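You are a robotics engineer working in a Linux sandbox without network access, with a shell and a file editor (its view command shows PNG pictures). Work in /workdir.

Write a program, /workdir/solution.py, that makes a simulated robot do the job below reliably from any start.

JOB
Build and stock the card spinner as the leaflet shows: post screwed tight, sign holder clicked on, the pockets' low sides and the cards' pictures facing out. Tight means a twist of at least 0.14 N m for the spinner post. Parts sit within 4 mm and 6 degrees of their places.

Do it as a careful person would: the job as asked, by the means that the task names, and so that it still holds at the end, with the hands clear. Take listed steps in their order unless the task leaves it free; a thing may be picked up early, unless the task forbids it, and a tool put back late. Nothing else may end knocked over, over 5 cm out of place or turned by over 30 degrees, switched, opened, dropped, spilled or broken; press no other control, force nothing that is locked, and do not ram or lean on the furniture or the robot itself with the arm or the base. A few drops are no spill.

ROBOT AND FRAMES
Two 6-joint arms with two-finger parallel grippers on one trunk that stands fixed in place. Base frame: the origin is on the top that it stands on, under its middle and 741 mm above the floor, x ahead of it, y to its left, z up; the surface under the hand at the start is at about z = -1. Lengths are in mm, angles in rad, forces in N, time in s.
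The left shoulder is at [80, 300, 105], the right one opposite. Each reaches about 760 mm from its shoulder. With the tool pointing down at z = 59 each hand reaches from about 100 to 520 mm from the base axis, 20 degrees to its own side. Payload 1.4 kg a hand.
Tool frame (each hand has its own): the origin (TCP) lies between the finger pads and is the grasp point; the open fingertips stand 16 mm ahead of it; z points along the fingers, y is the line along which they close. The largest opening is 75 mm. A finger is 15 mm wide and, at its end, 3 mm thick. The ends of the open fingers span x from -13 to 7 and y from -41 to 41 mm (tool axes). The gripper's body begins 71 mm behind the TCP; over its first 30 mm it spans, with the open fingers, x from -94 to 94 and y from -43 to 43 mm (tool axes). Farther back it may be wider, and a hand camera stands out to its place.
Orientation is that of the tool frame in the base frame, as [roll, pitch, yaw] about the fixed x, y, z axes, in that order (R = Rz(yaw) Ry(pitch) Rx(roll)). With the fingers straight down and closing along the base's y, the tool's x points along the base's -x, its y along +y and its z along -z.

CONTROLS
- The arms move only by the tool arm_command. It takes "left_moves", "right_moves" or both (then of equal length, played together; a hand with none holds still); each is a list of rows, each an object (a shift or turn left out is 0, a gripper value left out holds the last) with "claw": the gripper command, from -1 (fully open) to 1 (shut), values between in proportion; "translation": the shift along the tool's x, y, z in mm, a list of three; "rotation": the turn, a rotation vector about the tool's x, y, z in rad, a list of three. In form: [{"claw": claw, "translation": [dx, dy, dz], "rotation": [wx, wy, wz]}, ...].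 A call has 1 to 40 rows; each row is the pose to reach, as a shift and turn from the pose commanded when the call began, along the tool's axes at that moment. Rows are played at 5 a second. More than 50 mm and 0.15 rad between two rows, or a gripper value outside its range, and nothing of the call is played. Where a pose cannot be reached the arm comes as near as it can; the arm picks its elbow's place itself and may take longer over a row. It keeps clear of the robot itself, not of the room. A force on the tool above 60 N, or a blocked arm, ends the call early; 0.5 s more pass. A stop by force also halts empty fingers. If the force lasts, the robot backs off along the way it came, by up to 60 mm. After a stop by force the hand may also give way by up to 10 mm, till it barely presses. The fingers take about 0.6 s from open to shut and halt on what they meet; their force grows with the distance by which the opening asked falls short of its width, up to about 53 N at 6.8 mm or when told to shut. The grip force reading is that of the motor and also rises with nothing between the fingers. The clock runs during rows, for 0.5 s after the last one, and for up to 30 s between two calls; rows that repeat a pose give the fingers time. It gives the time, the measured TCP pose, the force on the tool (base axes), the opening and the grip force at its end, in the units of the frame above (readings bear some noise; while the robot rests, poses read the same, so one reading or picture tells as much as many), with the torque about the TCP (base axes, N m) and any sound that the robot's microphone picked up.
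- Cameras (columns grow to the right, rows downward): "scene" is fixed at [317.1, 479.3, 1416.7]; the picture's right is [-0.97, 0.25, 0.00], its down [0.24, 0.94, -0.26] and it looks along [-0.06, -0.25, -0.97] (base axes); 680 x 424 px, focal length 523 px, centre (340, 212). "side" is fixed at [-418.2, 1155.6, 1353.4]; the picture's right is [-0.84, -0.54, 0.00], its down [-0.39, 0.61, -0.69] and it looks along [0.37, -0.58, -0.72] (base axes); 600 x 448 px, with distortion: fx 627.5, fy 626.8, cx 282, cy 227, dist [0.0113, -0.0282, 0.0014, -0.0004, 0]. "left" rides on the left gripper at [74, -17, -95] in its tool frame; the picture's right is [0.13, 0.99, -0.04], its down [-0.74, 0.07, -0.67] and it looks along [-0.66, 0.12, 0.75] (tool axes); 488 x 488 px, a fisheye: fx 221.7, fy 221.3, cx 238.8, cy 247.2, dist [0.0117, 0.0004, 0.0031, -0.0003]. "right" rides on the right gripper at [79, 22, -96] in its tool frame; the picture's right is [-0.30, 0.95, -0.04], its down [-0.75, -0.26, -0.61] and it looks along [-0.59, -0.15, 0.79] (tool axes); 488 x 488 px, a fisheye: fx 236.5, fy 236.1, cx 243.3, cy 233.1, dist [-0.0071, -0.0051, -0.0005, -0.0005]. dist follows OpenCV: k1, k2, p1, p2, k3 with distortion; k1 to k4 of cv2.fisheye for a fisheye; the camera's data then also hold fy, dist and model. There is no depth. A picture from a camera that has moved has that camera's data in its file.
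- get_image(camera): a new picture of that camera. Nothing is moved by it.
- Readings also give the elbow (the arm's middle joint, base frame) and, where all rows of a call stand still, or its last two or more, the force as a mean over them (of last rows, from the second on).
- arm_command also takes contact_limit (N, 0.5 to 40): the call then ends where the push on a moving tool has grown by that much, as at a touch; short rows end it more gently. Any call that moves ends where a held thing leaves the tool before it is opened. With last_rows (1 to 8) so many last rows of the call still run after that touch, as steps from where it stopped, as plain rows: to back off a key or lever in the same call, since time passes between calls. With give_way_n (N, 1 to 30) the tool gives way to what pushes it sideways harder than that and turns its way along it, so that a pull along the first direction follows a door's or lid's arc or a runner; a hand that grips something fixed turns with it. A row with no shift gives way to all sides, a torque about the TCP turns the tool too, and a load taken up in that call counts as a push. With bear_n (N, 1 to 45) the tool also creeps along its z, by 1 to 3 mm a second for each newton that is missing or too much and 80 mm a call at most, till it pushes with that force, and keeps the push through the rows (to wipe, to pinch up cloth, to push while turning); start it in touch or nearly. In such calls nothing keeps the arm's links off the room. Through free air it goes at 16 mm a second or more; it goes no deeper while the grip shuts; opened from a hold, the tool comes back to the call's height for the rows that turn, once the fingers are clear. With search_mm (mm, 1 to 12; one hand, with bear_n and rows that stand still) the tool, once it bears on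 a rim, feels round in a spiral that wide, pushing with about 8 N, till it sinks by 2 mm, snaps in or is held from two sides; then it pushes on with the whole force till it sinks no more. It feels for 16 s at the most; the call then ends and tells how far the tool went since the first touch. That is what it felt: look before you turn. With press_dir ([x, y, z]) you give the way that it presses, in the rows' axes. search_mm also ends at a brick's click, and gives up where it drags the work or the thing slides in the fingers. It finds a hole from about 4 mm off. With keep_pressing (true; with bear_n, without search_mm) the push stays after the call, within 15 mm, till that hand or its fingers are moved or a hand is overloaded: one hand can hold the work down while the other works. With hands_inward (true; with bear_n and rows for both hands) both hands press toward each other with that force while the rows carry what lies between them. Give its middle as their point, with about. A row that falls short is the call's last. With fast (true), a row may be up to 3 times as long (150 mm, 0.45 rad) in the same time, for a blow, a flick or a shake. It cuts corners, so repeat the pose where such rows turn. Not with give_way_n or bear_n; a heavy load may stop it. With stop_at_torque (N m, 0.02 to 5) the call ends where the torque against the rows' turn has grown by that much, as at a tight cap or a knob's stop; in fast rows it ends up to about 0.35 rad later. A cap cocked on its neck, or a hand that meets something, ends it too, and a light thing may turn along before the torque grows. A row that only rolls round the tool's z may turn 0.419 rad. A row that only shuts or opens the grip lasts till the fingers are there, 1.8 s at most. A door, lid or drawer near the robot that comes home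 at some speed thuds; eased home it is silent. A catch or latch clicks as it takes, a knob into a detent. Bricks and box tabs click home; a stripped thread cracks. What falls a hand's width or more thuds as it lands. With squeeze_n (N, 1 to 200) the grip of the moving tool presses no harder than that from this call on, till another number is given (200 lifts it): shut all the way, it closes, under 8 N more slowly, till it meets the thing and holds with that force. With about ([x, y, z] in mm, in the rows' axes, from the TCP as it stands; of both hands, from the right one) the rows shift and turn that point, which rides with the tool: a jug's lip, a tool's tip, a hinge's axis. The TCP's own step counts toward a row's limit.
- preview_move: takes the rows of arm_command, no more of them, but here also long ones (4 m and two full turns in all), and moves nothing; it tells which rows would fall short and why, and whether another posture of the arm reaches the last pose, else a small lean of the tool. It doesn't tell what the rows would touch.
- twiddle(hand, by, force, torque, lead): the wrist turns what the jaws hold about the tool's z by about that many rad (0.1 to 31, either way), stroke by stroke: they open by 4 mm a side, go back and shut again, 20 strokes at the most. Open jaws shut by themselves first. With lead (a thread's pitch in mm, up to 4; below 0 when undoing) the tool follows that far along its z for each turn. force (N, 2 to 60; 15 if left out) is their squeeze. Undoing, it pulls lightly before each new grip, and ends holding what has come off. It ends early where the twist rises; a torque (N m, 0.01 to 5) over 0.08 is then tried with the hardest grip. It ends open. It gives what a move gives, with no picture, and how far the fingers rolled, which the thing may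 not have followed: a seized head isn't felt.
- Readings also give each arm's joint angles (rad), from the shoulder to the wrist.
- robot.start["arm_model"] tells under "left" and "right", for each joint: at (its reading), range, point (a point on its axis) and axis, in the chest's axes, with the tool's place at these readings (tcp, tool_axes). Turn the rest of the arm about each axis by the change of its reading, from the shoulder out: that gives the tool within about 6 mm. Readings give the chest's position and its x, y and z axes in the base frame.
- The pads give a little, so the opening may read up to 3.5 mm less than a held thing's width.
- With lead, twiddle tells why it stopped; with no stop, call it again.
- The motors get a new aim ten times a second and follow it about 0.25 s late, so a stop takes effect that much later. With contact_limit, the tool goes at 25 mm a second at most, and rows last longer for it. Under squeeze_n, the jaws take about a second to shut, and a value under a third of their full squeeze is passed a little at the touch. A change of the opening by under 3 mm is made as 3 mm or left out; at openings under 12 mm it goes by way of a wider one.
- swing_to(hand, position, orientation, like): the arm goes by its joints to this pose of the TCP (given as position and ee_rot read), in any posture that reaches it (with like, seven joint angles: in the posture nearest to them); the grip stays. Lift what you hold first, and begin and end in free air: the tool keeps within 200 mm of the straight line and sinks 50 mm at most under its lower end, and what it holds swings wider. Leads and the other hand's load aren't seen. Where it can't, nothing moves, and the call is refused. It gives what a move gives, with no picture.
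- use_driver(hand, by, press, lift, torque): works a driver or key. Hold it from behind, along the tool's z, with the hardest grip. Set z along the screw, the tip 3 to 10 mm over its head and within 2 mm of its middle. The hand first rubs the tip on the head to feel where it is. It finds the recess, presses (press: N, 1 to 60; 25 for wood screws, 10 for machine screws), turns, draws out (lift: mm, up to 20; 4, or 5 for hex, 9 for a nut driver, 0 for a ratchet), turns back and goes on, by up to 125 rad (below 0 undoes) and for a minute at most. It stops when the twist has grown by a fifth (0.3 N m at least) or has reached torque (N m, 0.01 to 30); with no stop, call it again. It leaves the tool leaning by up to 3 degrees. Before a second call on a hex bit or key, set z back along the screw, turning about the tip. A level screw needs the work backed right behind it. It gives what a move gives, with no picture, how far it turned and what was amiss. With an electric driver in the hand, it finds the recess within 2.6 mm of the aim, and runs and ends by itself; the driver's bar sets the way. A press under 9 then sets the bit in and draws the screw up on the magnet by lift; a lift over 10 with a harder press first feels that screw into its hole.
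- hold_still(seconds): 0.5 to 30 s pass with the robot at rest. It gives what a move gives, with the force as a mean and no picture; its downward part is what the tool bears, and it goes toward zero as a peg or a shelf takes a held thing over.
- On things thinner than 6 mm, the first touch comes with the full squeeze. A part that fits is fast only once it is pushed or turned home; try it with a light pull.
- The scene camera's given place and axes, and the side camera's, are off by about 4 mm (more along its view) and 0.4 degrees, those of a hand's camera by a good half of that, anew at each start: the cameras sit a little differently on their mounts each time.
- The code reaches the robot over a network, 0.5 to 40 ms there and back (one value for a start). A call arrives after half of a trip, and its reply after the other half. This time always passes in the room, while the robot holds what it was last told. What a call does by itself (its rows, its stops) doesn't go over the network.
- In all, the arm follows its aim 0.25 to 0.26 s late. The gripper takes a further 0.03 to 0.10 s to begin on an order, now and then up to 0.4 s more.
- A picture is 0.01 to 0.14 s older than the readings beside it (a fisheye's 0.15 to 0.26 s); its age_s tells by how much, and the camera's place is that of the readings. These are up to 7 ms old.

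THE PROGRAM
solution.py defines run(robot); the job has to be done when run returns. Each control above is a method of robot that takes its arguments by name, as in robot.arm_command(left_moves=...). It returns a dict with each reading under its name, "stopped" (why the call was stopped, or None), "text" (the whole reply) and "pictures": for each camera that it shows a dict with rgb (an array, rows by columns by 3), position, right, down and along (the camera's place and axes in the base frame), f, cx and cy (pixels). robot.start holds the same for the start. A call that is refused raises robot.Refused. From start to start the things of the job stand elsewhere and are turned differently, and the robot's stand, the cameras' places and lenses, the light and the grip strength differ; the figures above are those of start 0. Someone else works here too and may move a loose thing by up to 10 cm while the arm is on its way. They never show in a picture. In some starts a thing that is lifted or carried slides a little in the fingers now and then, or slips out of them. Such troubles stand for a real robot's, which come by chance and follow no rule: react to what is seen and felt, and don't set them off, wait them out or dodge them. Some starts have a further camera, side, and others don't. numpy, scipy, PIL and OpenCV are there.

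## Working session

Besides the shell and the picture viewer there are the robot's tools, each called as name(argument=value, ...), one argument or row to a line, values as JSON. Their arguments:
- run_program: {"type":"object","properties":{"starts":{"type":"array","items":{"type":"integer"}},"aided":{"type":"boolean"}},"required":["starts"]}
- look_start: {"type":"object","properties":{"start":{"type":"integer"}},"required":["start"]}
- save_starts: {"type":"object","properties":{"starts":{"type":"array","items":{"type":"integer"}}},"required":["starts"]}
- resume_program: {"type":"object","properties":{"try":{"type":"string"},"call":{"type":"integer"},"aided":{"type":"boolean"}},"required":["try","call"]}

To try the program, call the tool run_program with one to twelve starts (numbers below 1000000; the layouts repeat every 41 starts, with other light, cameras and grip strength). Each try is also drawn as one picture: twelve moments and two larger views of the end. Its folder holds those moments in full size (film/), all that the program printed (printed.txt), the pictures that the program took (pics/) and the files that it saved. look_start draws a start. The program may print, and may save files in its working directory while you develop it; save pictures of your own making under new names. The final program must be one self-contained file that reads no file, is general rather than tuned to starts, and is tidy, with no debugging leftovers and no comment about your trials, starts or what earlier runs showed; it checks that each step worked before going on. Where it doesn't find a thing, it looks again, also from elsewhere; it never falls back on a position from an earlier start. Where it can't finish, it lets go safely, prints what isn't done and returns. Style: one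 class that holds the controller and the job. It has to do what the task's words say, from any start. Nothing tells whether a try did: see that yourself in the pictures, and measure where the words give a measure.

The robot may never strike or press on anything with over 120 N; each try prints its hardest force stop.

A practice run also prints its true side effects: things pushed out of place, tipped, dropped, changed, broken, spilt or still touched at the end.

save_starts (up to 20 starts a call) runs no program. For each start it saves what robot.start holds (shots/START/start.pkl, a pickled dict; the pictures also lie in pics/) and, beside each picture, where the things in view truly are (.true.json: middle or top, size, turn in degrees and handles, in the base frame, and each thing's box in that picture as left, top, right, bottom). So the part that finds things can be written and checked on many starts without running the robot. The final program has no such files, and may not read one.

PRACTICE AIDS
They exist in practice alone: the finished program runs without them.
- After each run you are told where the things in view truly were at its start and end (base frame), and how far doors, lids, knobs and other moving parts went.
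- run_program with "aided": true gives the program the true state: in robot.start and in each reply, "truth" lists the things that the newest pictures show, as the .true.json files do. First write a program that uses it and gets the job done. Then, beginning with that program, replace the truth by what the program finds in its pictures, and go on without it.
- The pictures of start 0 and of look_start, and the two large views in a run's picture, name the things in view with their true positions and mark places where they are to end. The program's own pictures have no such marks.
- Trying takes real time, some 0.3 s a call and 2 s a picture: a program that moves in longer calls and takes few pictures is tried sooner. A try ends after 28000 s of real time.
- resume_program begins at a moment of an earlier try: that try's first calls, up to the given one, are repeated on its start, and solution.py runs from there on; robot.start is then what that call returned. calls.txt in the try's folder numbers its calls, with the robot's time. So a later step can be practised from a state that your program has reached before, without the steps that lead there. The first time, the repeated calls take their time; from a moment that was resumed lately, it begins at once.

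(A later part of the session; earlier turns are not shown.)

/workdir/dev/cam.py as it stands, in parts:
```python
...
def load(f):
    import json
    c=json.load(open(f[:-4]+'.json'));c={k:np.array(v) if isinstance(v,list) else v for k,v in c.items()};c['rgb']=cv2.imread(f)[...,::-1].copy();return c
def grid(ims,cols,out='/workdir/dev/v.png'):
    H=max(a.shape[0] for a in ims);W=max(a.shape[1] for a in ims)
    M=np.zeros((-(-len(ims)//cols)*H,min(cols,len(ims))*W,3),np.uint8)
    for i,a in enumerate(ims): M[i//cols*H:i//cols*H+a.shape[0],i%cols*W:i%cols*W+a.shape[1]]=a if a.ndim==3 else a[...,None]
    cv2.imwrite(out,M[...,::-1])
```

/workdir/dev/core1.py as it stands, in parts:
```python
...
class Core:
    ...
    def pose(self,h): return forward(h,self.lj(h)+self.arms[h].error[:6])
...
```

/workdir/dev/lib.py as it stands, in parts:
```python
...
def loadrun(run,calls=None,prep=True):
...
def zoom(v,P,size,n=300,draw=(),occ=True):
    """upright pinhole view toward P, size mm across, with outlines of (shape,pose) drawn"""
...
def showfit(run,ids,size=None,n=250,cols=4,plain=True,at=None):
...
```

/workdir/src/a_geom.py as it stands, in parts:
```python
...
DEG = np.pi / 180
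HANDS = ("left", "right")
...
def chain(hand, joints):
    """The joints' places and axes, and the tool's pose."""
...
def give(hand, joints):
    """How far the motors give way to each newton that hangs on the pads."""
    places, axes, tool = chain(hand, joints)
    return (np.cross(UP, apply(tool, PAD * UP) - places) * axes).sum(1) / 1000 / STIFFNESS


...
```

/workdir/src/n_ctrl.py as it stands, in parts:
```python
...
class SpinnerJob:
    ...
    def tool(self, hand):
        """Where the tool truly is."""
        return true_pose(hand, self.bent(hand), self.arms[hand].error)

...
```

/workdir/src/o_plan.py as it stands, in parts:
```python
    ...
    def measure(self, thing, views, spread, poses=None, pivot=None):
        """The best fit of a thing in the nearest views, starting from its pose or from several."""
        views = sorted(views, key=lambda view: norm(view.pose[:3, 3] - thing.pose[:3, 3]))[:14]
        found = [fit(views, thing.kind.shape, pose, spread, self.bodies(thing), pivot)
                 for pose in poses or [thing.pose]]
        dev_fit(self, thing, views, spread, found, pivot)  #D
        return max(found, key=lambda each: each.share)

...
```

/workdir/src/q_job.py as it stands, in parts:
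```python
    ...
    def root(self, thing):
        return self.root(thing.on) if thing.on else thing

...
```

```bash
cd /workdir; echo 131; dev/seg 028_start131 138 181 115 | grep -v "anchor\|^stack\|File\|~~\|^route\|self\.\|job\." | head -48; echo 133; dev/seg 028_start133 176 190 135| grep -v "File\|~~\|^route\|self\.\|job\." | head -16; echo 150;  dev/seg 028_start150 112 140 135 | grep -v "File\|~~\|^route\|self\.\|job\." | head -12
```

```text
131
 138 l enter 2 315.9 216.8 91.9 lag -0.5 -1.2 2.5 F 1 -1 0 gap 32.2 37.9
 139 l enter 2 316.1 217.3 87.9 lag -0.1 -0.4 1.6 F -2 0 -1 gap 32.2 36.8
 140 l enter 2 316.4 217.2 84.2 lag 0.1 -1.4 0.9 F -1 0 0 gap 32.2 36.7
 141 l enter 2 315.3 217.4 81.2 lag -0.6 -0.7 0.8 F 1 0 0 gap 32.2 38
 142 l enter 2 314.9 217.6 79.1 lag -0.8 0.2 1.7 F 0 0 1 gap 32.2 37.2
 143 l enter 2 315.8 217.6 77.5 lag 0.1 0.2 3.1 F 2 1 1 gap 32.2 37.3
 144 l enter 2 316.2 218.2 75.9 lag 0.3 0.3 4.5 F 0 1 4 gap 32.2 37.2
PECK bearing -0.1 0.7 -1.1 0.8 39.6 aim 36.63 mouth 46.99
 145 l slide_home 2 316.3 218.2 75.7 lag 0.2 0.1 8.3 F 0 2 5 gap 32.5 8.2
 146 l slide_home 2 316.4 218.2 73.7 lag 0.6 0.6 6.5 F -1 2 8 gap 32.5 7.8
 147 l slide_home 2 316.4 218.5 72.4 lag 0.3 0.3 7.2 F -3 2 9 gap 32.5 7.8
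 148 l slide_home 2 316.4 218.6 69.2 lag 0.5 0.6 5.3 F 0 0 9 gap 32.9 5.4
 149 l slide_home 2 316.7 219.2 65.3 lag 0.9 1.7 4.6 F 2 -1 11 gap 33.2 7.2
 150 l slide_home 2 316.5 218.8 61.7 lag 0.5 0.5 4.9 F 0 1 10 gap 32.9 5.3
 151 l slide_home 2 316.6 218.8 60.5 lag 0.6 0.8 7.4 F -2 2 13 gap 32.9 5.5
HOME -1.6 1.4 24.2 9.66
 152 l let_go<carry_out 3 316.3 217.7 61.4 lag 0.3 -0.2 8.3 F -1 2 6 gap 32.9 5.4
 153 l let_go<carry_out 1 316.2 217.8 61.7 lag 0.1 0.5 3.1 F 0 0 1 gap 32.9 5.3
 154 l move_fingers<let_go 4 317.9 217.5 61.4 lag 1.8 0.2 2.8 F 0 -1 1 gap 50.8 0
 155 l let_go 5 315.5 218 76.2 lag -0.3 -0.4 -2.4 F 0 0 -1 gap 50.8 0
fit 23 bearing 157 159 share 0.3 134 d -1.9 -0.2 -0.5 -0.2 0.2 -0 err -4.2 2.5 -38.3 tilt 0.3/3
DONE bearing 0.3 134 -1.9 -0.2 -0.5 -0.2 0.2 -0 err -3.5 0.7 -37.8 tilt 0.0/3 
 160 l follow<travel 12 171.9 453.3 317.8 lag -0.5 1.4 -0.4 F 3 -1 -3 gap 50.8 0
 161 r follow<travel 21 251.8 -297.6 306.2 lag 2.2 1.9 -2.1 F 1 0 0 gap 74.9 0.1
STATE bearing1 161
MOVE turntable left 0 to foot pitch 0 0 0 26 call 161
 162 l follow<travel 16 258.7 541.6 70 lag -1.1 -1 0.1 F -1 -2 -1 gap 50.8 0.1
fit 24 turntable 164 share 0.51 374 d -0.8 0.6 -0.3 0 0 0 err -5.7 2.7 -1.1 yaw -0 tilt 0.0/0
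 settle -1.1 -0.1 -2.4 bias 0 0 0
 166 l take_hold 5 258.2 542.1 46.5 lag -0.6 -0.2 2.5 F 0 0 0 gap 50.8 0.1
 settle 0.1 0.7 -2.4 0.1 0.6 1 bias 0.1 0.7 -2.4
 169 l move_fingers<take_hold 4 258.4 542.4 38.1 lag -0.3 -0.7 0.5 F 0 0 1 gap 31.8 55.8
 170 l lift 2 258.5 542.3 38.1 lag -0.2 -1 -0.6 F 0 -2 -3 gap 31.8 56.1
 load 1.49
 171 l lift 2 258.3 541.9 39.4 lag -0.5 -1.2 -2.3 F 0 0 -2 gap 31.8 56.4
 load 1.74
 172 l lift 2 258.1 541.6 41.3 lag -0.7 -1.5 -3.4 F 0 0 -3 gap 31.8 55.8
 load 2.34
 173 l lift 2 258 541.5 43.1 lag -0.5 -1.8 -4.6 F 0 1 -3 gap 31.8 55.4
 load 3.33
 174 l lift 2 258.8 543.1 48.9 lag 0.3 -0.1 -2.8 F 0 0 -4 gap 31.8 55.9
 load 3.85
 175 l lift 4 259.3 543 59 lag 0.6 -0.1 -1.7 F 0 0 -4 gap 31.8 56.5
 176 l follow<travel 30 281.2 574.9 139.8 lag -31.1 357.4 23.7 F 0 -1 -1 gap 0 39.3 stopped in row 4 left hand: the
 177 l aim_afresh<follow 0 281.4 574.7 139.8 lag 0.2 -0.2 0 F 0 0 0 gap 0 40
Traceback most recent call last:
 try: experimentjob
 raise RuntimeErrorf"there is no way for the {thing.kind.name}"
133
 177 l move_fingers<take_hold 4 255.6 225 41.9 lag -0.2 0.6 0.9 F -1 0 3 gap 35.8 52.6
 178 l lift 2 255.8 225.3 42 lag 0.2 0.8 -2.1 F 0 0 -3 gap 35.8 52.8
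 load 1.41
 179 l lift 2 254.7 225.6 42.6 lag -1.1 0.8 -4.5 F 0 -1 -4 gap 35.8 53.2
 load 0.71
 180 l lift 2 254.2 225.7 44.3 lag -1.8 0.4 -5.9 F 0 0 -6 gap 35.8 53
 load 0.12
 181 l lift 2 252.7 225.5 46.5 lag -2.9 1 -6.8 F 1 0 -5 gap 35.8 52.9
 load 0.18
 182 l lift 2 252.1 225.7 49.6 lag -3.4 1.2 -7.7 F 1 0 -5 gap 35.8 52.7
 load 0.57
 183 l lift 4 256.8 224.9 65.1 lag 0.8 -0.4 -0.9 F 0 0 0 gap 0 41 stopped in row 4 left hand: the held thing left the tool; the command
 184 l aim_afresh<glide 0 256.6 224.5 65.1 lag -0.2 -0.4 0 F 1 0 0 gap 0 40.9
Traceback most recent call last:
 try: experimentjob
 raise RuntimeErrorf"the {kind.name} is not between the fingers"
150
 113 r follow<travel 18 166.2 -453.8 319.5 lag 0.4 -0 -0.9 F 1 0 0 gap 75.1 0.1
left 0.14 -0.05 -0.19 -1.38 -1.12 -1.43 -5.27 -0.04 0.3 -1.17 -0.56 -1.29 28347
right 0.1 0.31 -0.32 -2.16 -1.41 -0.17 -11.69 0.04 1.64 -1.38 3.83 -0.24 28347
fit 0 turntable 14 share 0.72 3311 d 0 0.1 0.3 0 0 -0 err -0.7 -2.3 -2.1 yaw -0 tilt 0.0/0
fit 1 turntable 14 share 0.72 3310 d 0 0.1 0.3 0 0 0 err -0.7 -2.3 -2.1 yaw -0 tilt 0.0/0
fit 2 foot 14 share 0.57 2387 d -0 0.5 0 -0 0 -0 err -2.6 -3 -1.8 tilt 0.0/0
fit 3 full rack 14 share 0.43 4514 d 0.6 0.6 -0.2 -0 0 0 
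fit 4 post 14 share 0.64 1111 d 0.1 0.2 0.3 -0 0 -0 err -1.2 -2.9 -2.1 tilt 0.0/0
seek holder array272.42 215.08 2.31 0 0.55 0.43
seek bearing array211.08 214.71 2.28 0 0.68 0.48
seek sign array361.2 243.82 1.54 35 0.53 0.33
fit 5 card 14 share 0.46 0.46 0.35 915 d 0.7 0.7 0.6 0 1.1 -0.3 err -2.3 -2.4 -1.9 yaw 180 tilt 2.9/4
```

```bash
cd /workdir && sed -i 's#| sed -E .s/np.float64#| grep -v "File \\"\\|~~\\|^route\\|self\\.\\|job\\.\\|Traceback\\|try: exp\\|raise Run" | sed -E '"'"'s/np.float64#' dev/seg && echo 150;  dev/seg 028_start150 114 140 175 | grep -A20 "^MOVE"; echo 145; dev/tt 028_start145 "^(SPIN|MOVE)" | tail -2; dev/seg 028_start145 964 990 175; cat > dev/t17.py <<'E'
from lib import *
def show(run,items,n=300,cols=3):
    ims=[]
    for r,c,P,s in items:
        d=loadrun(r or run,calls=(c,c));v=d['by'][c]
        if isinstance(P,str): P=[t['centre'] for t in v.truth if P in t['name']][0]
        elif P is None: P=v.tool[:3,3]
        ims.append(zoom(v,P,s,n))
    grid(ims,cols)
if __name__=='__main__':
    show('028_start131',[(0,157,'bearing',90),(0,159,'bearing',90),(0,179,[270,550,20],260)])
E
rm -f dev/v.png; cd dev; python3 t17.py
```

```text
150
145
MOVE card right 1.26 to pocket pitch 16 0. 0. 76. call 911 t 1429.2
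SPIN right pocket 36 36.0
 965 l follow<travel 27 177.9 447.5 316.3 lag 1.2 1.1 -0.8 F 1 0 0 gap 74.9 0.2
 966 r follow<travel 18 175.7 -449.3 312.5 lag 4.9 0.1 -3.1 F 1 0 1 gap 16.8 0.1
STATE card4 966
SPIN right pocket 36 36.0
 967 r follow<travel 13 315.1 -130.9 127.8 lag 2 -1.9 -0.3 F 1 -1 1 gap 16.8 0
stack 969 0.47 0.47 349 moved 0.2 -0.3 0.4 0.7 err -2.5 -3.4 -2.6 yaw 0 tilt 0.0/0
 settle -2.2 1.2 1 -0.1 -0.4 0.2 bias -2.2 1.2 1 
 972 r take_hold 6 314 -127.3 98.4 lag 2.4 1.4 0.1 F 0 0 0 gap 16.8 0
 settle -0.5 -2 -1.4 0.6 -1.1 1.7 1.3 -0.5 3 -0.3 -1 -0.9 -0.4 0.1 -0.2 bias -1.5 -2.6 2.2
 978 r move_fingers<take_hold 4 314.1 -130.5 93.1 lag 2.5 0.8 -2.4 F 0 1 0 gap 0 31.8
RuntimeError: the pocket is not between the fingers

STATE fail 978
```

View /workdir/dev/v.png

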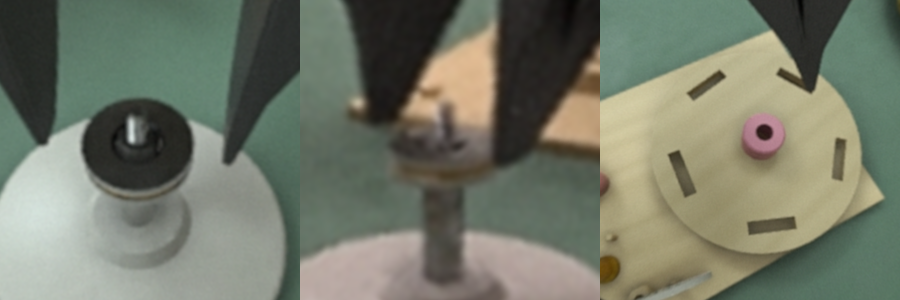

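```bash
cd /workdir && echo 150;  dev/seg 028_start150 100 140 175 | grep -A20 "^MOVE"; echo 145; dev/tt 028_start145 "^(SPIN|MOVE|PECK|HOME|DONE)|heard|stopped" 130 | sed -n '13,44p'; grep -h "left the tool" runs/02[78]*/trace.txt | sed -E 's/.*stopped/stopped/' | head -1
```

```text
150
MOVE bearing left 0.42 to foot pitch 32 0 0 11 call 113
 114 l follow<travel 12 208.6 214.8 40.4 lag 1.5 -0.3 0.5 F 0 0 1 gap 51 0.1
fit 20 bearing 116 share 0.65 75 d 1.4 0.4 -0.1 -0 0 0 err -0.6 -1.9 -0.4 tilt 0.0/0
 settle -0.7 0.2 -0.6 bias 0 0 0
 118 l take_hold 4 208.4 215 28.5 lag 0 -0.4 4.5 F 0 0 0 gap 51 0.1 left hand out of reach approached as far as the arm can: row 4 row 4: the arm would meet the robots body; s
 119 l aim_afresh<glide 0 208.2 214.7 28.6 lag -0.2 -0.3 0.1 F 0 0 1 gap 51 0
 120 l settle 4 208.3 214.5 28.6 lag 0 -0.7 8.6 F 0 1 0 gap 51 0 left hand out of reach approached as far as the arm can: row 2 row 2: the arm would meet the robots body; shor
 121 l aim_afresh<glide 0 208.2 214.4 28.6 lag -0.2 -0.3 -0 F 1 0 0 gap 51 0.1
 122 l settle 7 208 214.3 28.3 lag -0.2 -1.6 16.4 F 0 0 0 gap 51 0.1 left hand out of reach approached as far as the arm can: row 2 row 2: the arm would meet the robots body; 
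 123 l aim_afresh<glide 0 208 214.2 28.3 lag 0 0.1 0 F 1 0 0 gap 51 0.1
 124 l settle 7 208.1 214.1 28.3 lag -0.1 -2.1 16.4 F 1 0 0 gap 51 0 left hand out of reach approached as far as the arm can: row 2 row 2: the arm would meet the robots body; 
 125 l aim_afresh<glide 0 208.1 214.4 28.3 lag 0.1 0.4 0 F -1 -1 1 gap 51 0
 126 l settle 7 208.6 214.4 28.3 lag 0.1 -2.6 16.4 F 0 0 0 gap 51 0 left hand out of reach approached as far as the arm can: row 2 row 2: the arm would meet the robots body; s
 127 l aim_afresh<glide 0 208.6 214.4 28.3 lag -0 -0 0 F 0 0 0 gap 51 0.1
 128 l settle 7 208.6 214.3 27.9 lag 0.6 -2.8 16 F 0 -1 1 gap 51 0 left hand out of reach approached as far as the arm can: row 2 row 2: the arm would meet the robots body; sh
 129 l aim_afresh<glide 0 208.8 214.8 27.9 lag 0.1 0.2 0 F -1 0 0 gap 51 0
 130 l settle 7 208.8 214.5 27.8 lag 1.3 -2.8 15.9 F -1 0 0 gap 51 0 left hand out of reach approached as far as the arm can: row 2 row 2: the arm would meet the robots body; 
 131 l aim_afresh<glide 0 208.8 214.5 27.9 lag 0 0 0.1 F 0 1 0 gap 51 0
 132 l settle 7 208.8 214.5 27.9 lag 1.8 -3.3 16 F 0 0 1 gap 51 0 left hand out of reach approached as far as the arm can: row 2 row 2: the arm would meet the robots body; sho
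 133 l aim_afresh<glide 0 208.8 214.5 27.9 lag -0 0 0 F -1 1 0 gap 51 0.1
 settle 0 0.8 -8.6 0.2 0.9 -8.3 0.1 0.8 -8.3 -0.4 0.7 -8.3 -0.6 0.3 -7.9 -0.6 0.6 -7.9 bias -0.9 3.1 -8 
145
MOVE pocket right 0.28 to turntable pitch 8 -4. 0. 46. call 489 t 749.6
PECK pocket 0.5 -0.4 0.4 -0.3 3.2 aim 1.26 mouth 10.26
HOME 0.1 -0.2 -1.1 2.18
DONE pocket 0.75 217 0.4 1. -0.8 -0.4 -0.2 0. err -2.1 -2.7 -2.5 yaw -0 tilt 0.0/0 
MOVE pocket right 0.63 to turntable pitch 8 -4. 0. 46. call 534 t 823.7
PECK pocket 0.7 -0.4 0.5 0.4 2.2 aim 1.26 mouth 10.26
HOME 0.2 -0.1 -0.6 2.18
DONE pocket 0.51 405 -0. -0.6 0.4 -0.4 1.6 -0.4 err -1.4 -3.5 -1.6 yaw -0 tilt 0.0/2 
MOVE pocket right 0.76 to turntable pitch 8 -4. 0. 46. call 577 t 898.5
PECK pocket -0.2 -0.6 -0. 0.4 1.5 aim 1.26 mouth 10.26
HOME -0. 0.5 -2.8 2.18
DONE pocket 0.7 232 0.2 0.5 -2.9 -0.5 0.9 -0.1 err -2.3 -3.4 -2.5 yaw 0 tilt 0.0/0 
MOVE pocket right 1.33 to turntable pitch 16 -4. 0. 46. call 618 t 966.2
PECK pocket -0.7 -0.8 -0.8 -0.4 1. aim 1.26 mouth 10.26
HOME -1.8 -0.3 -2.2 2.18
DONE pocket 0.53 353 -0.4 -0.1 -1.5 0.9 0.7 0.1 err -1.2 -3.8 -1.7 yaw -1 tilt 0.0/0 
SPIN right pocket -156 -156.0
MOVE pocket right 0.13 to turntable pitch 8 -4. 0. 46. call 691 t 1109.8
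PECK pocket -0.1 -0.1 -1.3 0.4 5.4 aim 1.26 mouth 10.26
PECK pocket 0.2 -0.8 0.5 1.3 5.7 aim 1.26 mouth 10.26
PECK pocket 0.1 0.8 -0.8 0.5 5.5 aim 1.26 mouth 10.26
PECK pocket 1.2 1.0 -0.1 0.5 5.6 aim 1.26 mouth 10.26
PECK pocket 0.0 -1.0 -0.3 -0.5 5.7 aim 1.26 mouth 10.26
PECK pocket 0.2 -0.0 -0.3 0.5 5.9 aim 1.26 mouth 10.26
PECK pocket 0.4 -0.1 1.1 -0.8 5.7 aim 1.26 mouth 10.26
PECK pocket -0.6 -0.9 -0. 0. 5.7 aim 1.26 mouth 10.26
PECK pocket 0.0 0.2 -0.1 0.1 5.7 aim 1.26 mouth 10.26
PECK pocket 0.5 -0.5 0.2 0. 5.2 aim 1.26 mouth 10.26
HOME 0.7 -0.1 4.5 9.68
DONE pocket 0.3 249 -0.5 -4.6 1.4 0.8 -0.7 0.2 err 41.4 28.5 50.4 yaw 2 tilt 0.0/90 
MOVE card right 1.23 to pocket pitch 24 0. 0. 95. call 866 t 1344.0
PECK card 0.4 0.6 -0.8 -0.7 19.2 aim 18.7 mouth 27.7
stopped in row 7 (left hand): the held thing left the tool; the commanded pose is now the measured one
```

```bash
cd /workdir && dev/seg 028_start145 691 730 125 | grep -v "anchor" | head -32; grep -h "robot's body" runs/028_start150/trace.txt | head -1 | cut -c100-420; grep -c "robot's body" runs/*/trace.txt | grep -v ":0"; cd dev; cat > t18.py <<'E'
from t17 import *
d=loadrun('028_start145',calls=(691,760),prep=False)
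for v in d['views']:
    print(v.call,v.hand,[(t['centre'],t['yaw'],t['tilt']) for t in v.truth if t['name']=='card pocket' and (t['centre'][2]>70 or t['centre'][2]<50)])
E
python3 t18.py
```

```text
 691 r follow<travel 23 172.5 -448.4 314 lag 1.8 1 -1.6 F 0 0 0 gap 16.8 0.2
STATE pocket1s 691
MOVE pocket right 0.13 to turntable pitch 8 -4 0 46 call 691
 692 r follow<travel 22 331.6 -263 103.6 lag 0.1 -0.5 1.2 F 1 0 0 gap 16.8 0.1
fit 63 pocket 694 share 0.55 169 d -0.5 -0.3 0 0 0 0.2 err -2.6 -3.7 -2 yaw 1 tilt 0.0/0
 settle -1.4 1.1 -0.3 -1.2 -0.8 0.4 bias -1.4 1.1 -0.3
 697 r take_hold 6 331.8 -260.6 72.3 lag 2.3 1 1.3 F 1 -1 0 gap 16.8 0.1
 settle -0.9 -1.4 -1 0.1 -1.1 1.4 0.1 -1.1 0.7 1 -0.1 0.2 0.7 -0.1 0.2 bias -1.4 -2 0.2
 703 r move_fingers<take_hold 4 330 -262.5 66.1 lag 0.6 0.9 -1.6 F 0 -1 0 gap 2.7 36
 704 r lift 6 329.3 -262.9 87.3 lag 0.2 1.2 -3.9 F 0 0 -2 gap 2.7 35.6
 705 r follow<travel 25 317.7 -132.2 113.5 lag 1.9 -0.9 -1.3 F 0 0 -1 gap 2.7 35.7
 706 l follow<travel 26 380.5 16.6 225.8 lag 0.6 0.6 -1.2 F 0 1 1 gap 74.9 0.1
stack 708 710 0.5 0.56 0.56 1023 moved 0.7 0.7 -0.1 0.3 err -1.2 -1.7 -2.8 yaw -0 tilt 0.0/0
fit 64 pocket 708 710 share 0.49 211 d 0 -1.2 1.6 0 -0.1 -0.1 err -2.4 -4.6 -3.1 yaw -0 tilt 0.2/1
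 settle -2.5 0.6 0 -0.8 0.4 0.3 0.5 -0.4 0.6 0.7 -0.3 0.4 0.5 -0.7 -1.2 0.9 -0.7 0.5 bias -1.3 -0.6 0.4
stack 719 721 0.49 0.55 0.55 1023 moved -0.1 -0.1 -0.1 -0 err -1.3 -1.8 -2.8 yaw -0 tilt 0.0/0
fit 65 pocket 719 721 share 0.49 204 d -0.4 -1.1 1.1 0 0 -0.2 err -2.2 -5.9 -4.3 yaw 0 tilt 0.2/1
 722 r enter 2 317.2 -128.5 113.3 lag 0.7 0.9 -1.3 F -2 -1 -2 gap 2.7 35.7
 723 r enter 2 317.3 -128.4 111.8 lag 1.3 0.3 0.2 F 0 1 0 gap 2.7 35.6
 724 r enter 2 317.4 -128.3 108.9 lag 1.7 -0.3 0.3 F 2 1 1 gap 2.7 35.3
 725 r enter 2 317.4 -128.1 105.8 lag 1.3 0.4 0.2 F 2 1 0 gap 2.7 36.2
 726 r enter 2 317.4 -128.1 103.1 lag 1.2 0.7 0.5 F -2 -1 -1 gap 2.7 35.8
 727 r enter 2 317.9 -127.7 102.3 lag 1.4 1.5 2.7 F 2 1 3 gap 2.7 36.6
 728 r enter 2 318.3 -127.4 100.7 lag 2.2 1 4.1 F 0 1 4 gap 2.7 36.2
 729 r enter<insert 1 318.1 -127.7 100.5 lag 1.9 1 3.9 F 0 0 6 gap 2.7 36
PECK pocket -0.1 -0.1 -1.3 0.4 5.4 aim 1.26 mouth 10.26
 730 r enter 6 318 -128 111.8 lag 1.2 1 -2.8 F 0 0 -2 gap 2.7 35.5
t 234.6 left hand out of reach, approached as far as the arm can: row 4 (row 4: the arm would meet the robot's body; short by 4.0 mm and 0.0 rad)
runs/015_start4/trace.txt:1
runs/028_start150/trace.txt:8
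694 right [([338.0, -258.0, 40.0], 78.0, 0)]
708 right [([318.0, -133.0, 87.0], -41.0, 1)]
710 left [([318.0, -133.0, 87.0], -41.0, 1)]
719 right [([317.0, -129.0, 85.0], -41.0, 1)]
721 left [([317.0, -129.0, 85.0], -41.0, 1)]
748 right [([315.0, -129.0, 88.0], -41.0, 1)]
750 left [([315.0, -129.0, 88.0], -41.0, 1)]
754 right [([318.0, -129.0, 84.0], -41.0, 1)]
756 left [([318.0, -129.0, 84.0], -41.0, 1)]
```

```bash
cd /workdir && dev/seg 028_start145 706 860 125 | grep  "anchor\|^fit" | head -24; cd dev; rm v.png; python3 -c "
from lib import *
showfit('028_start145',[65],size=130,n=400,cols=2,plain=False,at=[0,0,10])"
```

```text
 anchor right 0.49 805 0.8 0.9 -0.8
 anchor right 0.45 145 0.4 0.1 0.2
 anchor left 0.55 1023 0 0.1 0.2
 anchor left 0.63 104 -0.1 -0.1 -0.4
fit 64 pocket 708 710 share 0.49 211 d 0 -1.2 1.6 0 -0.1 -0.1 err -2.4 -4.6 -3.1 yaw -0 tilt 0.2/1
 anchor right 0.48 768 0.8 1.1 -0.9
 anchor right 0.47 138 0.5 0.2 0.2
 anchor left 0.55 1023 0 0.1 0.1
 anchor left 0.61 103 0 -0.1 -0.4
fit 65 pocket 719 721 share 0.49 204 d -0.4 -1.1 1.1 0 0 -0.2 err -2.2 -5.9 -4.3 yaw 0 tilt 0.2/1
 anchor right 0.49 781 0.8 1.3 -0.5
 anchor right 0.51 136 0.3 0.1 0.3
 anchor left 0.56 1025 0 0.1 0.2
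 anchor left 0.64 104 -0.1 0.1 -0.3
fit 66 pocket 748 750 share 0.46 214 d 0.2 0.5 -0.3 0 -0.1 0.2 err -2.1 -5.3 -3.9 yaw -0 tilt 0.2/1
 anchor right 0.49 766 1.1 1.1 -0.7
 anchor right 0.54 133 0.3 0.1 0.3
 anchor left 0.55 1023 -0 -0 -0.1
 anchor left 0.6 104 -0 -0.2 -0.2
fit 67 pocket 754 756 share 0.47 212 d -0.5 -0.3 0.1 -0 0.6 0.1 err -2.3 -6 -4.1 yaw 0 tilt 0.8/1
 anchor right 0.49 782 1 1.4 -0.7
 anchor right 0.52 133 0.3 -0 0.3
 anchor left 0.55 1028 0 -0 0
 anchor left 0.62 105 -0.2 -0 -0.2
```

View /workdir/dev/v.png

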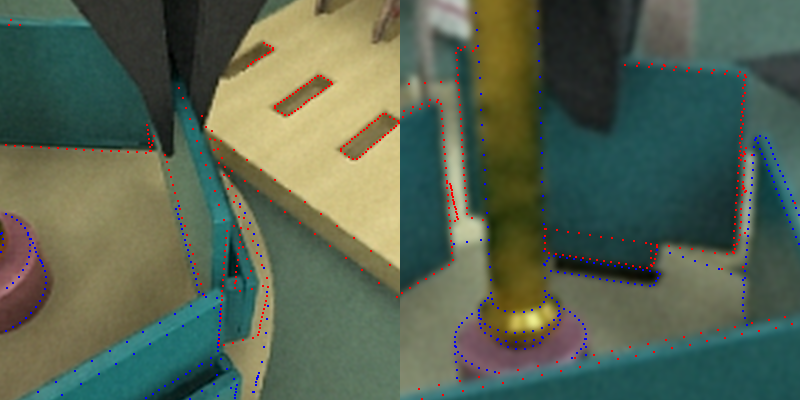

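```bash
cd /workdir && sed -n '/^LINK_BALLS/,$p' src/b_shape.py; cd dev; cat > t19.py <<'E'
from lib import *
for run in ('028_start150','015_start4'):
    d=pickle.load(open(f'/workdir/runs/{run}/log.pkl','rb'))
    for tag,h,aim,q,r,*_ in d['log']:
        if "robot's body" in r['text']:
            print(run,h,'aim',aim,'q',q);P,A,T=chain(h,q);print(P[1:].round(),T[:3].round(2),r[h+'_joint angles']);break
E
python3 t19.py; cd ..; dev/tt 028_start138 "^(SPIN|MOVE)" 100 | tail -7; dev/tt 028_start159 "^(SPIN|MOVE|PECK|HOME|DONE)|^fit.*pocket \[" 130 | tail -42 | head -22
```

```text
LINK_BALLS = 12
FINGER_BALLS = finger_balls()
PALM_BALLS = np.array([(x, y, -72, 12) for x in np.linspace(-83, -5, 6) for y in (-31, -15, 0, 15, 31)]
                      + [(-44, 0, -110, 34), (-44, 0, -150, 34), (-78, 0, -95, 18)])


def arm_balls(hand, joints, gap, mount):
    """Balls that fill an arm's links, camera, palm and fingers: their middles and radii."""
    places, axes, tool = chain(hand, joints)
    fingers, camera = FINGER_BALLS + [0, gap / 2, 0, 0], apply(mount, -12 * UP)
    balls = np.vstack([np.r_[camera, 18], np.linspace((-5, 0, -126, 7), np.r_[camera, 7], 7)[:-1],
                       PALM_BALLS, fingers, fingers * [1, -1, 1, 1]])
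    links = np.vstack([np.linspace(places[1], places[2], 5), np.linspace(places[2], places[3], 6)[1:],
                       places[4], places[4] + 55 * axes[4]])
    return np.vstack([links, apply(tool, balls[:, :3])]), np.r_[[46] * LINK_BALLS, balls[:, 3]]


LINK = shape_of([box((-40, 295), (-42, 42), (-42, 70))])
WRIST_LINK = shape_of([box((-40, 110), (-42, 42), (-40, 100))])
PEDESTAL = shape_of([box((-50, 55), (-55, 55), (-120, 40)), box((-45, 45), (-105, 105), (-120, -83))])


def arm_bodies(hand, joints, gap, root):
    """An arm's bodies, as they hide things from a camera."""
    places, axes, tool = chain(hand, joints)
    bodies = gripper(tool, gap) + [(PEDESTAL, shift(*places[0]))]
    for i, shape in ((1, LINK), (2, LINK), (3, WRIST_LINK)):
        pose, way = shift(*places[i]), unit(places[i + 1] - places[i])
        pose[:3, :3] = np.transpose([way, axes[i], np.cross(way, axes[i])])
        bodies.append((shape, pose))
    return [(shape, root @ pose) for shape, pose in bodies]
028_start150 left aim [-0.69 -0.67  1.14  0.68  0.37 -0.59] q [-0.7  -0.68  1.12  0.7   0.37 -0.59]
[[ 75. 287. 105.]
 [-52. 393. 311.]
 [138. 235. 260.]
 [162. 215. 193.]
 [162. 215. 193.]] [[ -0.85   0.02   0.53 212.1 ]
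 [  0.04   1.     0.03 221.1 ]
 [ -0.53   0.04  -0.85  28.2 ]] [0.695, -0.675, 0.0, 2.69, 0.698, 1.937, 0.586]
015_start4 left aim [-0.89 -0.77  1.14  0.43  0.62 -0.54] q [-1.05 -0.71  1.11  0.72  0.48 -0.77]
[[ 70. 283. 105.]
 [-16. 431. 305.]
 [109. 216. 264.]
 [124. 189. 197.]
 [124. 189. 197.]] [[ -0.79   0.17   0.59 187.  ]
 [  0.13   0.99  -0.1  177.9 ]
 [ -0.59  -0.    -0.8   37.3 ]] [1.047, -0.707, 0.0, 2.684, 0.724, 2.047, 0.773]
MOVE post right 0.22 to foot pitch 24 0. 0. 63. call 280 t 412.0
MOVE pocket right 0.32 to turntable pitch 24 -4. 0. 44. call 569 t 825.1
MOVE pocket right 0.45 to turntable pitch 24 -4. 0. 44. call 611 t 896.2
SPIN right pocket -36 -36.0
MOVE pocket right 0.53 to turntable pitch 16 -4. 0. 44. call 673 t 997.5
MOVE pocket right 1.08 to turntable pitch 16 -4. 0. 44. call 724 t 1077.3
SPIN right pocket -84 -84.0
fit 49 pocket 521 523 share 0.66 225 d 0.9 1.7 -2.7 0.3 1.4 0.3 err -1.4 1.1 -2.4 yaw -0 tilt 1.4/0
DONE pocket 0.66 225 0.9 1.7 -2.7 0.3 1.4 0.3 err -1. -1.1 0.3 yaw -0 tilt 0.0/0 
MOVE pocket left 1.04 to turntable pitch 16 -4. 0. 46. call 525 t 806.7
fit 50 pocket 528 share 0.46 165 d 0.4 -2.8 0.3 0. 0. -0.2 err -1.4 -0. -0.5 yaw 1 tilt 0.0/0
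fit 51 pocket 537 539 share 0.51 298 d 0.9 1.3 1.4 0.4 -2.1 0.1 err -0.5 0.2 1.3 yaw 0 tilt 1.9/2
fit 52 pocket 548 550 share 0.46 285 d 0.2 -0.6 -1.6 0.3 -1. -0.2 err -0.7 0.8 3. yaw 0 tilt 1.3/1
fit 53 pocket 557 559 share 0.51 287 d 0.5 -0. -0.7 0.1 -0.2 -0.2 err -1.3 1.3 3.8 yaw 1 tilt 0.6/2
PECK pocket 0.4 0.1 -0.6 0.3 4.3 aim 1.41 mouth 10.41
HOME -0.8 0.1 2.4 2.17
fit 54 pocket 574 576 share 0.58 297 d -1.4 -1.1 -1.4 -0.5 2.3 -0.2 err -1.9 1. -0.6 yaw 0 tilt 2.4/1
DONE pocket 0.58 297 -1.4 -1.1 -1.4 -0.5 2.3 -0.2 err -1.3 1.7 0.8 yaw 1 tilt 0.0/1 
MOVE pocket left 1.72 to turntable pitch 8 -4. 0. 46. call 578 t 892.6
fit 55 pocket 581 share 0.3 152 d 0.1 -1.6 0.2 0. 0. -0.9 err -2.6 2.4 0.1 yaw -0 tilt 0.0/0
fit 56 pocket 593 595 share 0.3 237 d 0.5 0.2 -2. -0. 3.5 0.1 err -0.3 1.9 14.8 yaw -0 tilt 3.1/6
fit 57 pocket 604 606 share 0.4 247 d 0.8 0.8 0.8 0.3 2.3 0.2 err -2.2 1.4 13. yaw -0 tilt 1.2/2
fit 58 pocket 615 617 share 0.43 247 d -0.8 -0.9 1.5 0.2 0.9 -0. err -1.7 1.2 12.1 yaw 0 tilt 1.2/1
PECK pocket -0.2 -1.7 0. -1. 17.9 aim 13.41 mouth 10.41
PECK pocket -0.3 -3.2 0. -3.1 19.6 aim 13.41 mouth 10.41
PECK pocket -0.2 -1.2 0.1 -1.5 18.8 aim 13.41 mouth 10.41
fit 59 pocket 639 641 share 0.43 249 d 0.1 -0.2 0.4 0.3 1.6 -0.1 err -2.7 0.7 11.4 yaw 0 tilt 1.9/2
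fit 60 pocket 650 652 share 0.37 216 d 0.3 -0.3 -0.4 0.2 0.3 -0.1 err -3.3 0.8 11.5 yaw -0 tilt 2.1/2
fit 61 pocket 661 663 share 0.36 219 d -0. 0.5 0.1 0.1 0.3 0.1 err -4. 1.3 11.6 yaw -0 tilt 2.5/3
```

```bash
cd /workdir && for r in runs/028_*; do echo -n "${r:9} "; grep -A14 "^MOVE turntable" -m1 $r/trace.txt | grep "^MOVE" | cut -d' ' -f7-8 | tr '\n' ' '; grep "  load" $r/trace.txt | awk '{printf $2" "}'; grep -A8 "  load" $r/trace.txt | grep -m1 "follow<travel" | sed -E 's/.*lag/lag/; s/Tz.*//'; done; cd dev; cat > t19.py <<'E'
from lib import *
Q=[]
for f in glob.glob('/workdir/runs/0[12]*/log.pkl'):
    try: Q+=[x[3] for x in pickle.load(open(f,'rb'))['log'] if np.shape(x[3])==(6,)]
    except Exception: pass
Q=np.array(Q);print(len(Q),np.nanmin(Q,0),np.nanmax(Q,0));print(Q[np.argsort(-np.nan_to_num(Q[:,2]))[[0,3,6,10,20]]])
d=pickle.load(open('/workdir/runs/028_start133/log.pkl','rb'))
for tag,h,aim,q,r,*_ in d['log']:
    if 'lift' in tag: print(q.round(2),((q-aim)/DEG).round(1),(give(h,aim)/DEG).round(2),r[h+'_torque'])
E
python3 t19.py; cd ..; dev/seg 028_start159 586 591
```

```text
start127 pitch 40 1.16 0.28 -0.08 -0.75 -0.43 lag [ -7.1   8.9 -11. ] F [-1  2 -2] 
start131 pitch 0 1.49 1.74 2.34 3.33 3.85 lag [-31.1 357.4  23.7] F [ 0 -1 -1] 
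start133 pitch 32 1.41 0.71 0.12 0.18 0.57 start138 pitch 0 1.69 2.29 2.91 3.92 4.69 lag [-1.3 -1.3  2.8] F [ 1  0 -2] 
start145 pitch 40 1.45 1.0 0.43 -0.2 0.17 lag [-3.5  4.3 -6.2] F [-2  2 -4] 
start150 start159 pitch 0 1.85 2.33 2.61 2.68 2.46 lag [-0.4 -1.4  1.2] F [-1 -1 -2] 
start169 pitch 40 2.25 1.84 1.16 0.65 0.26 lag [ -6.    7.2 -10.5] F [-4  4 -3] 
8556 [-1.69 -1.08 -1.04 -0.35 -1.29 -2.01] [1.71 1.01 1.19 1.57 1.29 2.  ]
[[ 0.48 -0.5   1.19  0.11  0.14 -0.7 ]
 [-0.06 -0.54  1.13  0.42  0.37 -0.45]
 [-0.05 -0.54  1.13  0.43  0.37 -0.44]
 [-0.69 -0.67  1.12  0.69  0.37 -0.58]
 [-0.7  -0.68  1.12  0.7   0.37 -0.59]]
[ 1.22  0.3   0.23  0.6  -0.08  0.16] [ 0.1  0.1  0.2 -0.2 -0.2 -0. ] [ 0.    0.28  0.22  0.38  0.03 -0.  ] [-0.02, 0.07, -0.05]
[-0.54 -0.57  1.01  0.61  0.32 -0.55] [ 0.2  0.   0.5 -0.6 -0.1  0.3] [ 0.    0.14  0.24  0.51 -0.16  0.01] [-0.06, -0.08, -0.01]
[-0.54 -0.57  1.01  0.62  0.31 -0.55] [ 0.1  0.1  0.9 -0.8 -0.2  0.1] [ 0.    0.14  0.24  0.51 -0.16  0.01] [-0.05, -0.1, -0.01]
[-0.54 -0.57  1.    0.63  0.31 -0.55] [-0.   0.4  1.  -0.8 -0.2  0.1] [ 0.    0.14  0.24  0.51 -0.16  0.01] [-0.02, -0.06, 0.01]
[-0.54 -0.57  0.99  0.65  0.3  -0.55] [ 0.3  0.5  1.  -0.5 -0.6  0.2] [ 0.    0.14  0.24  0.51 -0.16  0.01] [-0.04, -0.08, 0.02]
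[-0.54 -0.57  0.98  0.67  0.3  -0.55] [ 0.4  0.7  1.  -0.4 -0.8  0.3] [ 0.    0.14  0.24  0.51 -0.16  0.01] [-0.06, -0.1, 0.0]
[-0.54 -0.59  0.93  0.71  0.32 -0.55] [ 0.   0.   0.3 -0.5 -0.  -0. ] [ 0.    0.14  0.24  0.51 -0.16  0.01] [0.0, 0.01, 0.04]
 587 l move_fingers<take_hold 4 283.2 180.6 61 lag 0.6 -0 0.2 F 1 0 0 gap 3 36.4
 588 l lift 6 282.9 181 80.5 lag 0.6 0.5 -3.5 F 0 -1 -1 gap 3 36
 589 l follow<travel 40 197.7 419.3 182.1 lag 1.2 -0.1 1.1 F 0 0 2 gap 2.6 34.9
 590 l follow<travel 6 209.1 368.4 110.7 lag 1.2 0.2 0.6 F -1 0 0 gap 2.6 34.7
 591 r follow<travel 18 331 198.5 185.7 lag 1.2 -3.6 -0.3 F -1 -3 -1 gap 74.9 0
stack 593 595 0.58 0.41 0.58 581 moved -1.7 -0.4 0.1 0.7 err -3.2 1 -0.7 yaw 0 tilt 0.0/1
 anchor left 0.58 581 0 -0 -0.1
 anchor left 0.58 102 0.1 -0 -0.2
 anchor right 0.41 773 -1.8 2.2 -1.8
 anchor right 0.25 70 -0.1 -0.2 -0.4
fit 56 pocket 593 595 share 0.3 237 d 0.5 0.2 -2 -0 3.5 0.1 err -0.3 1.9 14.8 yaw -0 tilt 3.1/6
 settle 0.5 0.6 -5.3 0.2 0.5 -4.9 -0.3 0.4 -4.6 -0.5 -0 -4.4 -0.8 -0.1 -4.5 -1.2 -0.2 -4.5 bias -1.4 0.9 -8 
stack 604 606 0.53 0.48 0.48 767 moved -0 1.2 0.2 -2.1 err -3.2 2.2 -0.5 yaw 0 tilt 0.0/2
 anchor left 0.51 537 -0.1 1.5 -0.3
 anchor left 0.5 95 -0.1 -0.1 0.4
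 anchor right 0.48 766 -0.2 0.6 -0.6
 anchor right 0.29 66 -1.2 -0.3 0.5
fit 57 pocket 604 606 share 0.4 247 d 0.8 0.8 0.8 0.3 2.3 0.2 err -2.2 1.4 13 yaw -0 tilt 1.2/2
 settle 1.1 1.5 -3.7 0.2 1 -3.8 0.1 0.5 -3.9 -0.4 -0.1 -3.8 -0.8 -0.5 -3.8 -1.2 -0.9 -3.8 bias -1.8 2.5 -8 
stack 615 617 0.52 0.47 0.52 547 moved -0 -0.7 -0 -3.4 err -3.3 1.5 -0.5 yaw 2 tilt 0.0/2
 anchor left 0.52 546 -0 0 0
 anchor left 0.46 107 0 -0.2 0.2
 anchor right 0.45 746 0.2 -0.6 0 
 anchor right 0.27 60 0.1 0.2 0.3
fit 58 pocket 615 617 share 0.43 247 d -0.8 -0.9 1.5 0.2 0.9 -0 err -1.7 1.2 12.1 yaw 0 tilt 1.2/1
 settle -0.5 0.9 -2.8 -0.9 0.2 -2.8 -1.1 0.2 -2.8 -1.4 -0.2 -2.8 -1.4 -0.4 -2.9 -1.5 -0.2 -3.1 bias -6.7 3.1 -8 
```

```bash
cd /workdir/dev && cat > rel.py <<'E'
"""in-hand fits against the truth, relative to the stack: rel.py run [threshold]"""
import sys,glob,re,numpy as np
num=lambda s:np.array([float(x) for x in re.findall(r'-?\d+\.?\d*',s)])
thr=float(sys.argv[2]) if len(sys.argv)>2 else 2.2;A={}
for f in sorted(glob.glob(f'/workdir/runs/{sys.argv[1]}*/trace.txt')):
    L=open(f).read().split('\n');kind=None
    for i,l in enumerate(L):
        if l.startswith('MOVE'): kind=l.split()[1];first=True
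        if l.startswith('stack') and 'err' in l: se=num(l.split('err')[1])[:3]
        if kind and l.startswith('fit') and l.split()[2]==kind and 'err' in l and ('anchor' in L[i-1] or 'anchor' in L[i-2]):
            e=num(l.split('err')[1])[:3]-se;d=num(l.split(' d ')[1])[:6];sh=num(l.split('share')[1].split(']')[0]).max()
            A.setdefault(kind,[]).append([*e,sh,*d])
            if max(np.hypot(*e[:2]),abs(e[2])*.7)>thr or abs(d[:3]).max()>3.5 or abs(d[4])>2.5:
                if first: print(f[14:26],l.split()[1],kind,'rel',e.round(1),'d',d,sh)
                first=False
np.set_printoptions(precision=2,suppress=True,linewidth=150)
for k,v in A.items(): v=np.array(v);print(k,len(v),'median',np.median(v,0)[:4],'p80 abs',np.percentile(abs(v),80,0)[:3],'share p10',np.percentile(v[:,3],10).round(2))
E
python3 rel.py 02[78]
```

```text
027_start124 25 turntable rel [ 3.1  0.  -2.2] d [-2.  -0.6  0.7 -0.4  0.7  0.2] 0.5
027_start126 21 bearing rel [ 2.7  0.1 -0.5] d [ 0.  -1.3 -0.4  0.   0.5 -0. ] 0.52
027_start126 25 turntable rel [ 2.4 -1.2 -1.6] d [ 0.8  0.2  0.2 -0.6 -0.3 -0.3] 0.7
027_start130 21 bearing rel [ 2.8 -0.6 -0.2] d [-0.8 -0.3 -1.2 -0.   0.2  0. ] 0.51
027_start130 51 pocket rel [ 1.6  2.5 -0.3] d [ 1.3 -0.6  0.5  0.2 -0.2 -0.1] 0.56
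027_start130 55 pocket rel [ 0.5 -0.1  0.1] d [ 4.1 -0.4  2.9  0.4 -1.9  0. ] 0.51
027_start131 23 bearing rel [ 1.5  2.9 -3.3] d [-1.1 -0.8  1.5  0.  -0.4 -0. ] 0.53
028_start127 21 bearing rel [ 3.2 -2.  -2. ] d [-1.  -0.4  1.1 -0.1  0.6  0. ] 0.5
028_start127 30 post rel [ 2.1 -0.8  0. ] d [-0.3 -1.7 -1.4  0.2  1.3 -0.2] 0.71
028_start127 68 card rel [2.1 0.9 1. ] d [ 0.2  0.4  1.   0.   0.3 -0.2] 0.54
028_start131 21 bearing rel [ 1.4  1.9 -1.3] d [ 0.2  0.2  0.1  0.   0.6 -0. ] 0.51
028_start138 21 bearing rel [ 1.4  1.7 -1.1] d [-0.3  1.2 -0.1 -0.1  0.8  0. ] 0.53
028_start138 25 turntable rel [ 1.   2.6 -1.6] d [ 0.3  0.4 -0.1 -0.4 -0.9 -0.1] 0.73
028_start138 55 pocket rel [ 1.5 -1.2  0.9] d [-0.7  0.2 -4.   0.2 -0.1  0.3] 0.57
028_start145 25 turntable rel [ 1.9  0.8 -1.6] d [ 5.  -1.9  2.  -1.1 -0.5 -1.6] 0.68
028_start145 59 pocket rel [ 1.8 -0.7  0.6] d [ 0.3 -0.1  3.7  0.3 -4.1  0.3] 0.56
028_start145 64 pocket rel [-1.2 -2.9 -0.3] d [ 0.  -1.2  1.6  0.  -0.1 -0.1] 0.49
028_start145 82 card rel [ 3.1 -0.1  1.7] d [ 0.9  0.3 -0.4 -0.2  0.8  0. ] 0.57
028_start159 52 pocket rel [0.2 1.1 3.5] d [ 0.2 -0.6 -1.6  0.3 -1.  -0.2] 0.46
028_start159 56 pocket rel [ 2.9  0.9 15.5] d [ 0.5  0.2 -2.  -0.   3.5  0.1] 0.3
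028_start169 25 turntable rel [ 2.6 -0.9 -1.5] d [-0.1  0.9  0.6 -0.1  1.4 -0.2] 0.5
028_start169 31 post rel [2.7 0.7 0.2] d [-0.5 -0.4  0.6  0.1  0.8 -0.1] 0.66
028_start169 51 pocket rel [ 2.4 -0.4  3.1] d [ 1.  -1.1  5.4  0.3  0.3 -0.3] 0.45
028_start169 59 pocket rel [ 2.3 -0.2  0.5] d [ 1.2  0.3 -0.4 -0.3  0.8 -0. ] 0.51
028_start169 65 pocket rel [ 2.1 -1.3  0.1] d [-0.7  0.2  0.3 -0.1  0.7  0. ] 0.49
028_start169 69 card rel [ 1.7  1.4 -1. ] d [-0.8  0.2 -1.2  0.3 -0.4  0. ] 0.63
028_start169 75 card rel [ 3.2 -0.3  1.3] d [ 0.3 -0.  -0.8 -0.4  0.5 -0.1] 0.57
028_start169 83 card rel [-3.2  2.3 -0.7] d [-4.   0.4  0.6  0.2  0.6  0.3] 0.57
028_start169 93 card rel [-2.2  0.4 -1.3] d [ 0.4  0.3 -0.2  0.1 -0.3  0.1] 0.68
028_start169 102 holder rel [ 2.9 -4.  -1.2] d [ 0.6 -0.4 -0.7 -0.   0.6  0. ] 0.34
bearing 36 median [ 1.4   0.5  -1.    0.53] p80 abs [1.6 1.9 3. ] share p10 0.46
turntable 43 median [ 1.7   0.   -1.6   0.65] p80 abs [2.2  2.   1.96] share p10 0.48
post 13 median [ 1.7  -0.1   1.    0.69] p80 abs [2.06 0.8  1.36] share p10 0.64
pocket 79 median [ 0.7 -0.4  0.8  0.5] p80 abs [1.6  1.34 3.26] share p10 0.43
card 38 median [ 1.4   0.25 -0.4   0.65] p80 abs [1.96 1.06 1.3 ] share p10 0.55
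holder 3 median [ 2.2  -0.4  -0.3   0.45] p80 abs [2.62 2.56 0.84] share p10 0.36
sign 2 median [ 0.7   0.15 -0.1   0.41] p80 abs [0.76 0.24 0.26] share p10 0.41
```

```bash
cd /workdir/dev && sed -n '/^def arm_error/,/^def true_pose/p;/^def calibrate/,$p' ../src/a_geom.py; cat > t20.py <<'E'
from lib import *
for run in sys.argv[1:]:
    d=loadrun(run,calls=(0,108));job=d['job'];V=d['views']
    st=pickle.load(open(f'/workdir/runs/{run}/state_survey.pkl','rb'));vars(job).update(st)
    dev_fit=lambda *a:0
    out=[]
    for t in (job.turntable,job.foot,job.rack,job.post):
        f=job.measure(t,V,[1,1,1,.02,.02,.005,0]);out.append(f.pose[:2,2]/DEG)
    print(run,*out,'roots',*[job.arms[h].error.root[:2,2]/DEG for h in HANDS])
E
export OMP_NUM_THREADS=1 OPENBLAS_NUM_THREADS=1; python3 t20.py 028_start1{27,31,33,38} > a.txt 2>&1 & python3 t20.py 028_start1{45,50,59,69} > b.txt 2>&1; wait; cat a.txt b.txt
```

```text
def arm_error(hand, values):
    """An arm's errors: of its joints, of its root's place and of its camera's mount."""
    drift = difference(forward(hand, HOME + values[:6]), forward(hand, HOME))[:3] * [1, 0, 1]
    return SimpleNamespace(joints=values[:6], root=shift(*values[6:9] - drift), mount=values[9:15])


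def true_pose(hand, joints, error):
def calibrate(views, matches):
    """Both arms' errors, such that their views agree."""
    count = len(views)
    arm_spread = np.r_[np.array([0.4, 0.4, 0.5, 3, 2, 2]) * DEG, 3, 0.3, 3, 2, 2, 4, [0.2 * DEG] * 3]
    spread = np.r_[np.tile(arm_spread, 2), np.tile([0.4] * 3 + [0.07 * DEG] * 3, count)]

    def errors(values):
        return {hand: arm_error(hand, own) for hand, own in zip(HANDS, values[:30].reshape(2, 15))}

    def cameras(values):
        error = errors(values)
        return np.array([nudged(true_pose(view.hand, view.joints, error[view.hand])
                                @ nudged(view.mount, error[view.hand].mount), own)
                         for view, own in zip(views, values[30:].reshape(-1, 6))])

    values = np.zeros(len(spread))
    columns = np.hstack([6 * index[:, None] + np.arange(6) for index in matches[:2]]).ravel()
    for tolerance in np.r_[np.geomspace(0.05, 0.0015, 14), np.full(6, 0.0015)]:
        poses = cameras(values)
        misses, slopes = sight_line_misses(poses, matches)
        weights = tolerance / (tolerance ** 2 + misses ** 2 / 4)
        by_pose = csr_matrix(((slopes * weights[:, None]).ravel(), columns,
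                              12 * np.arange(len(misses) + 1)), (len(misses), 6 * count))
        by_arm = [np.ravel([difference(*pair) for pair in zip(cameras(values + step), poses)]) / 1e-4
                  for step in 1e-4 * np.eye(len(values))[:30]]
        by_value = np.vstack([by_arm, np.eye(6 * count)])
        values -= np.linalg.solve(by_value @ (by_pose.T @ by_pose) @ by_value.T + np.diag(spread ** -2),
                                  by_value @ (by_pose.T @ (weights * misses)) + values / spread ** 2)
    return errors(values)
Traceback (most recent call last):
  File "/workdir/dev/t20.py", line 8, in <module>
    f=job.measure(t,V,[1,1,1,.02,.02,.005,0]);out.append(f.pose[:2,2]/DEG)
  File "/tmp/all_7192.py", line 1163, in measure
    dev_fit(self, thing, views, spread, found, pivot)  #D
    ^^^^^^^
NameError: name 'dev_fit' is not defined
Traceback (most recent call last):
  File "/workdir/dev/t20.py", line 8, in <module>
    f=job.measure(t,V,[1,1,1,.02,.02,.005,0]);out.append(f.pose[:2,2]/DEG)
  File "/tmp/all_7193.py", line 1163, in measure
    dev_fit(self, thing, views, spread, found, pivot)  #D
    ^^^^^^^
NameError: name 'dev_fit' is not defined
```

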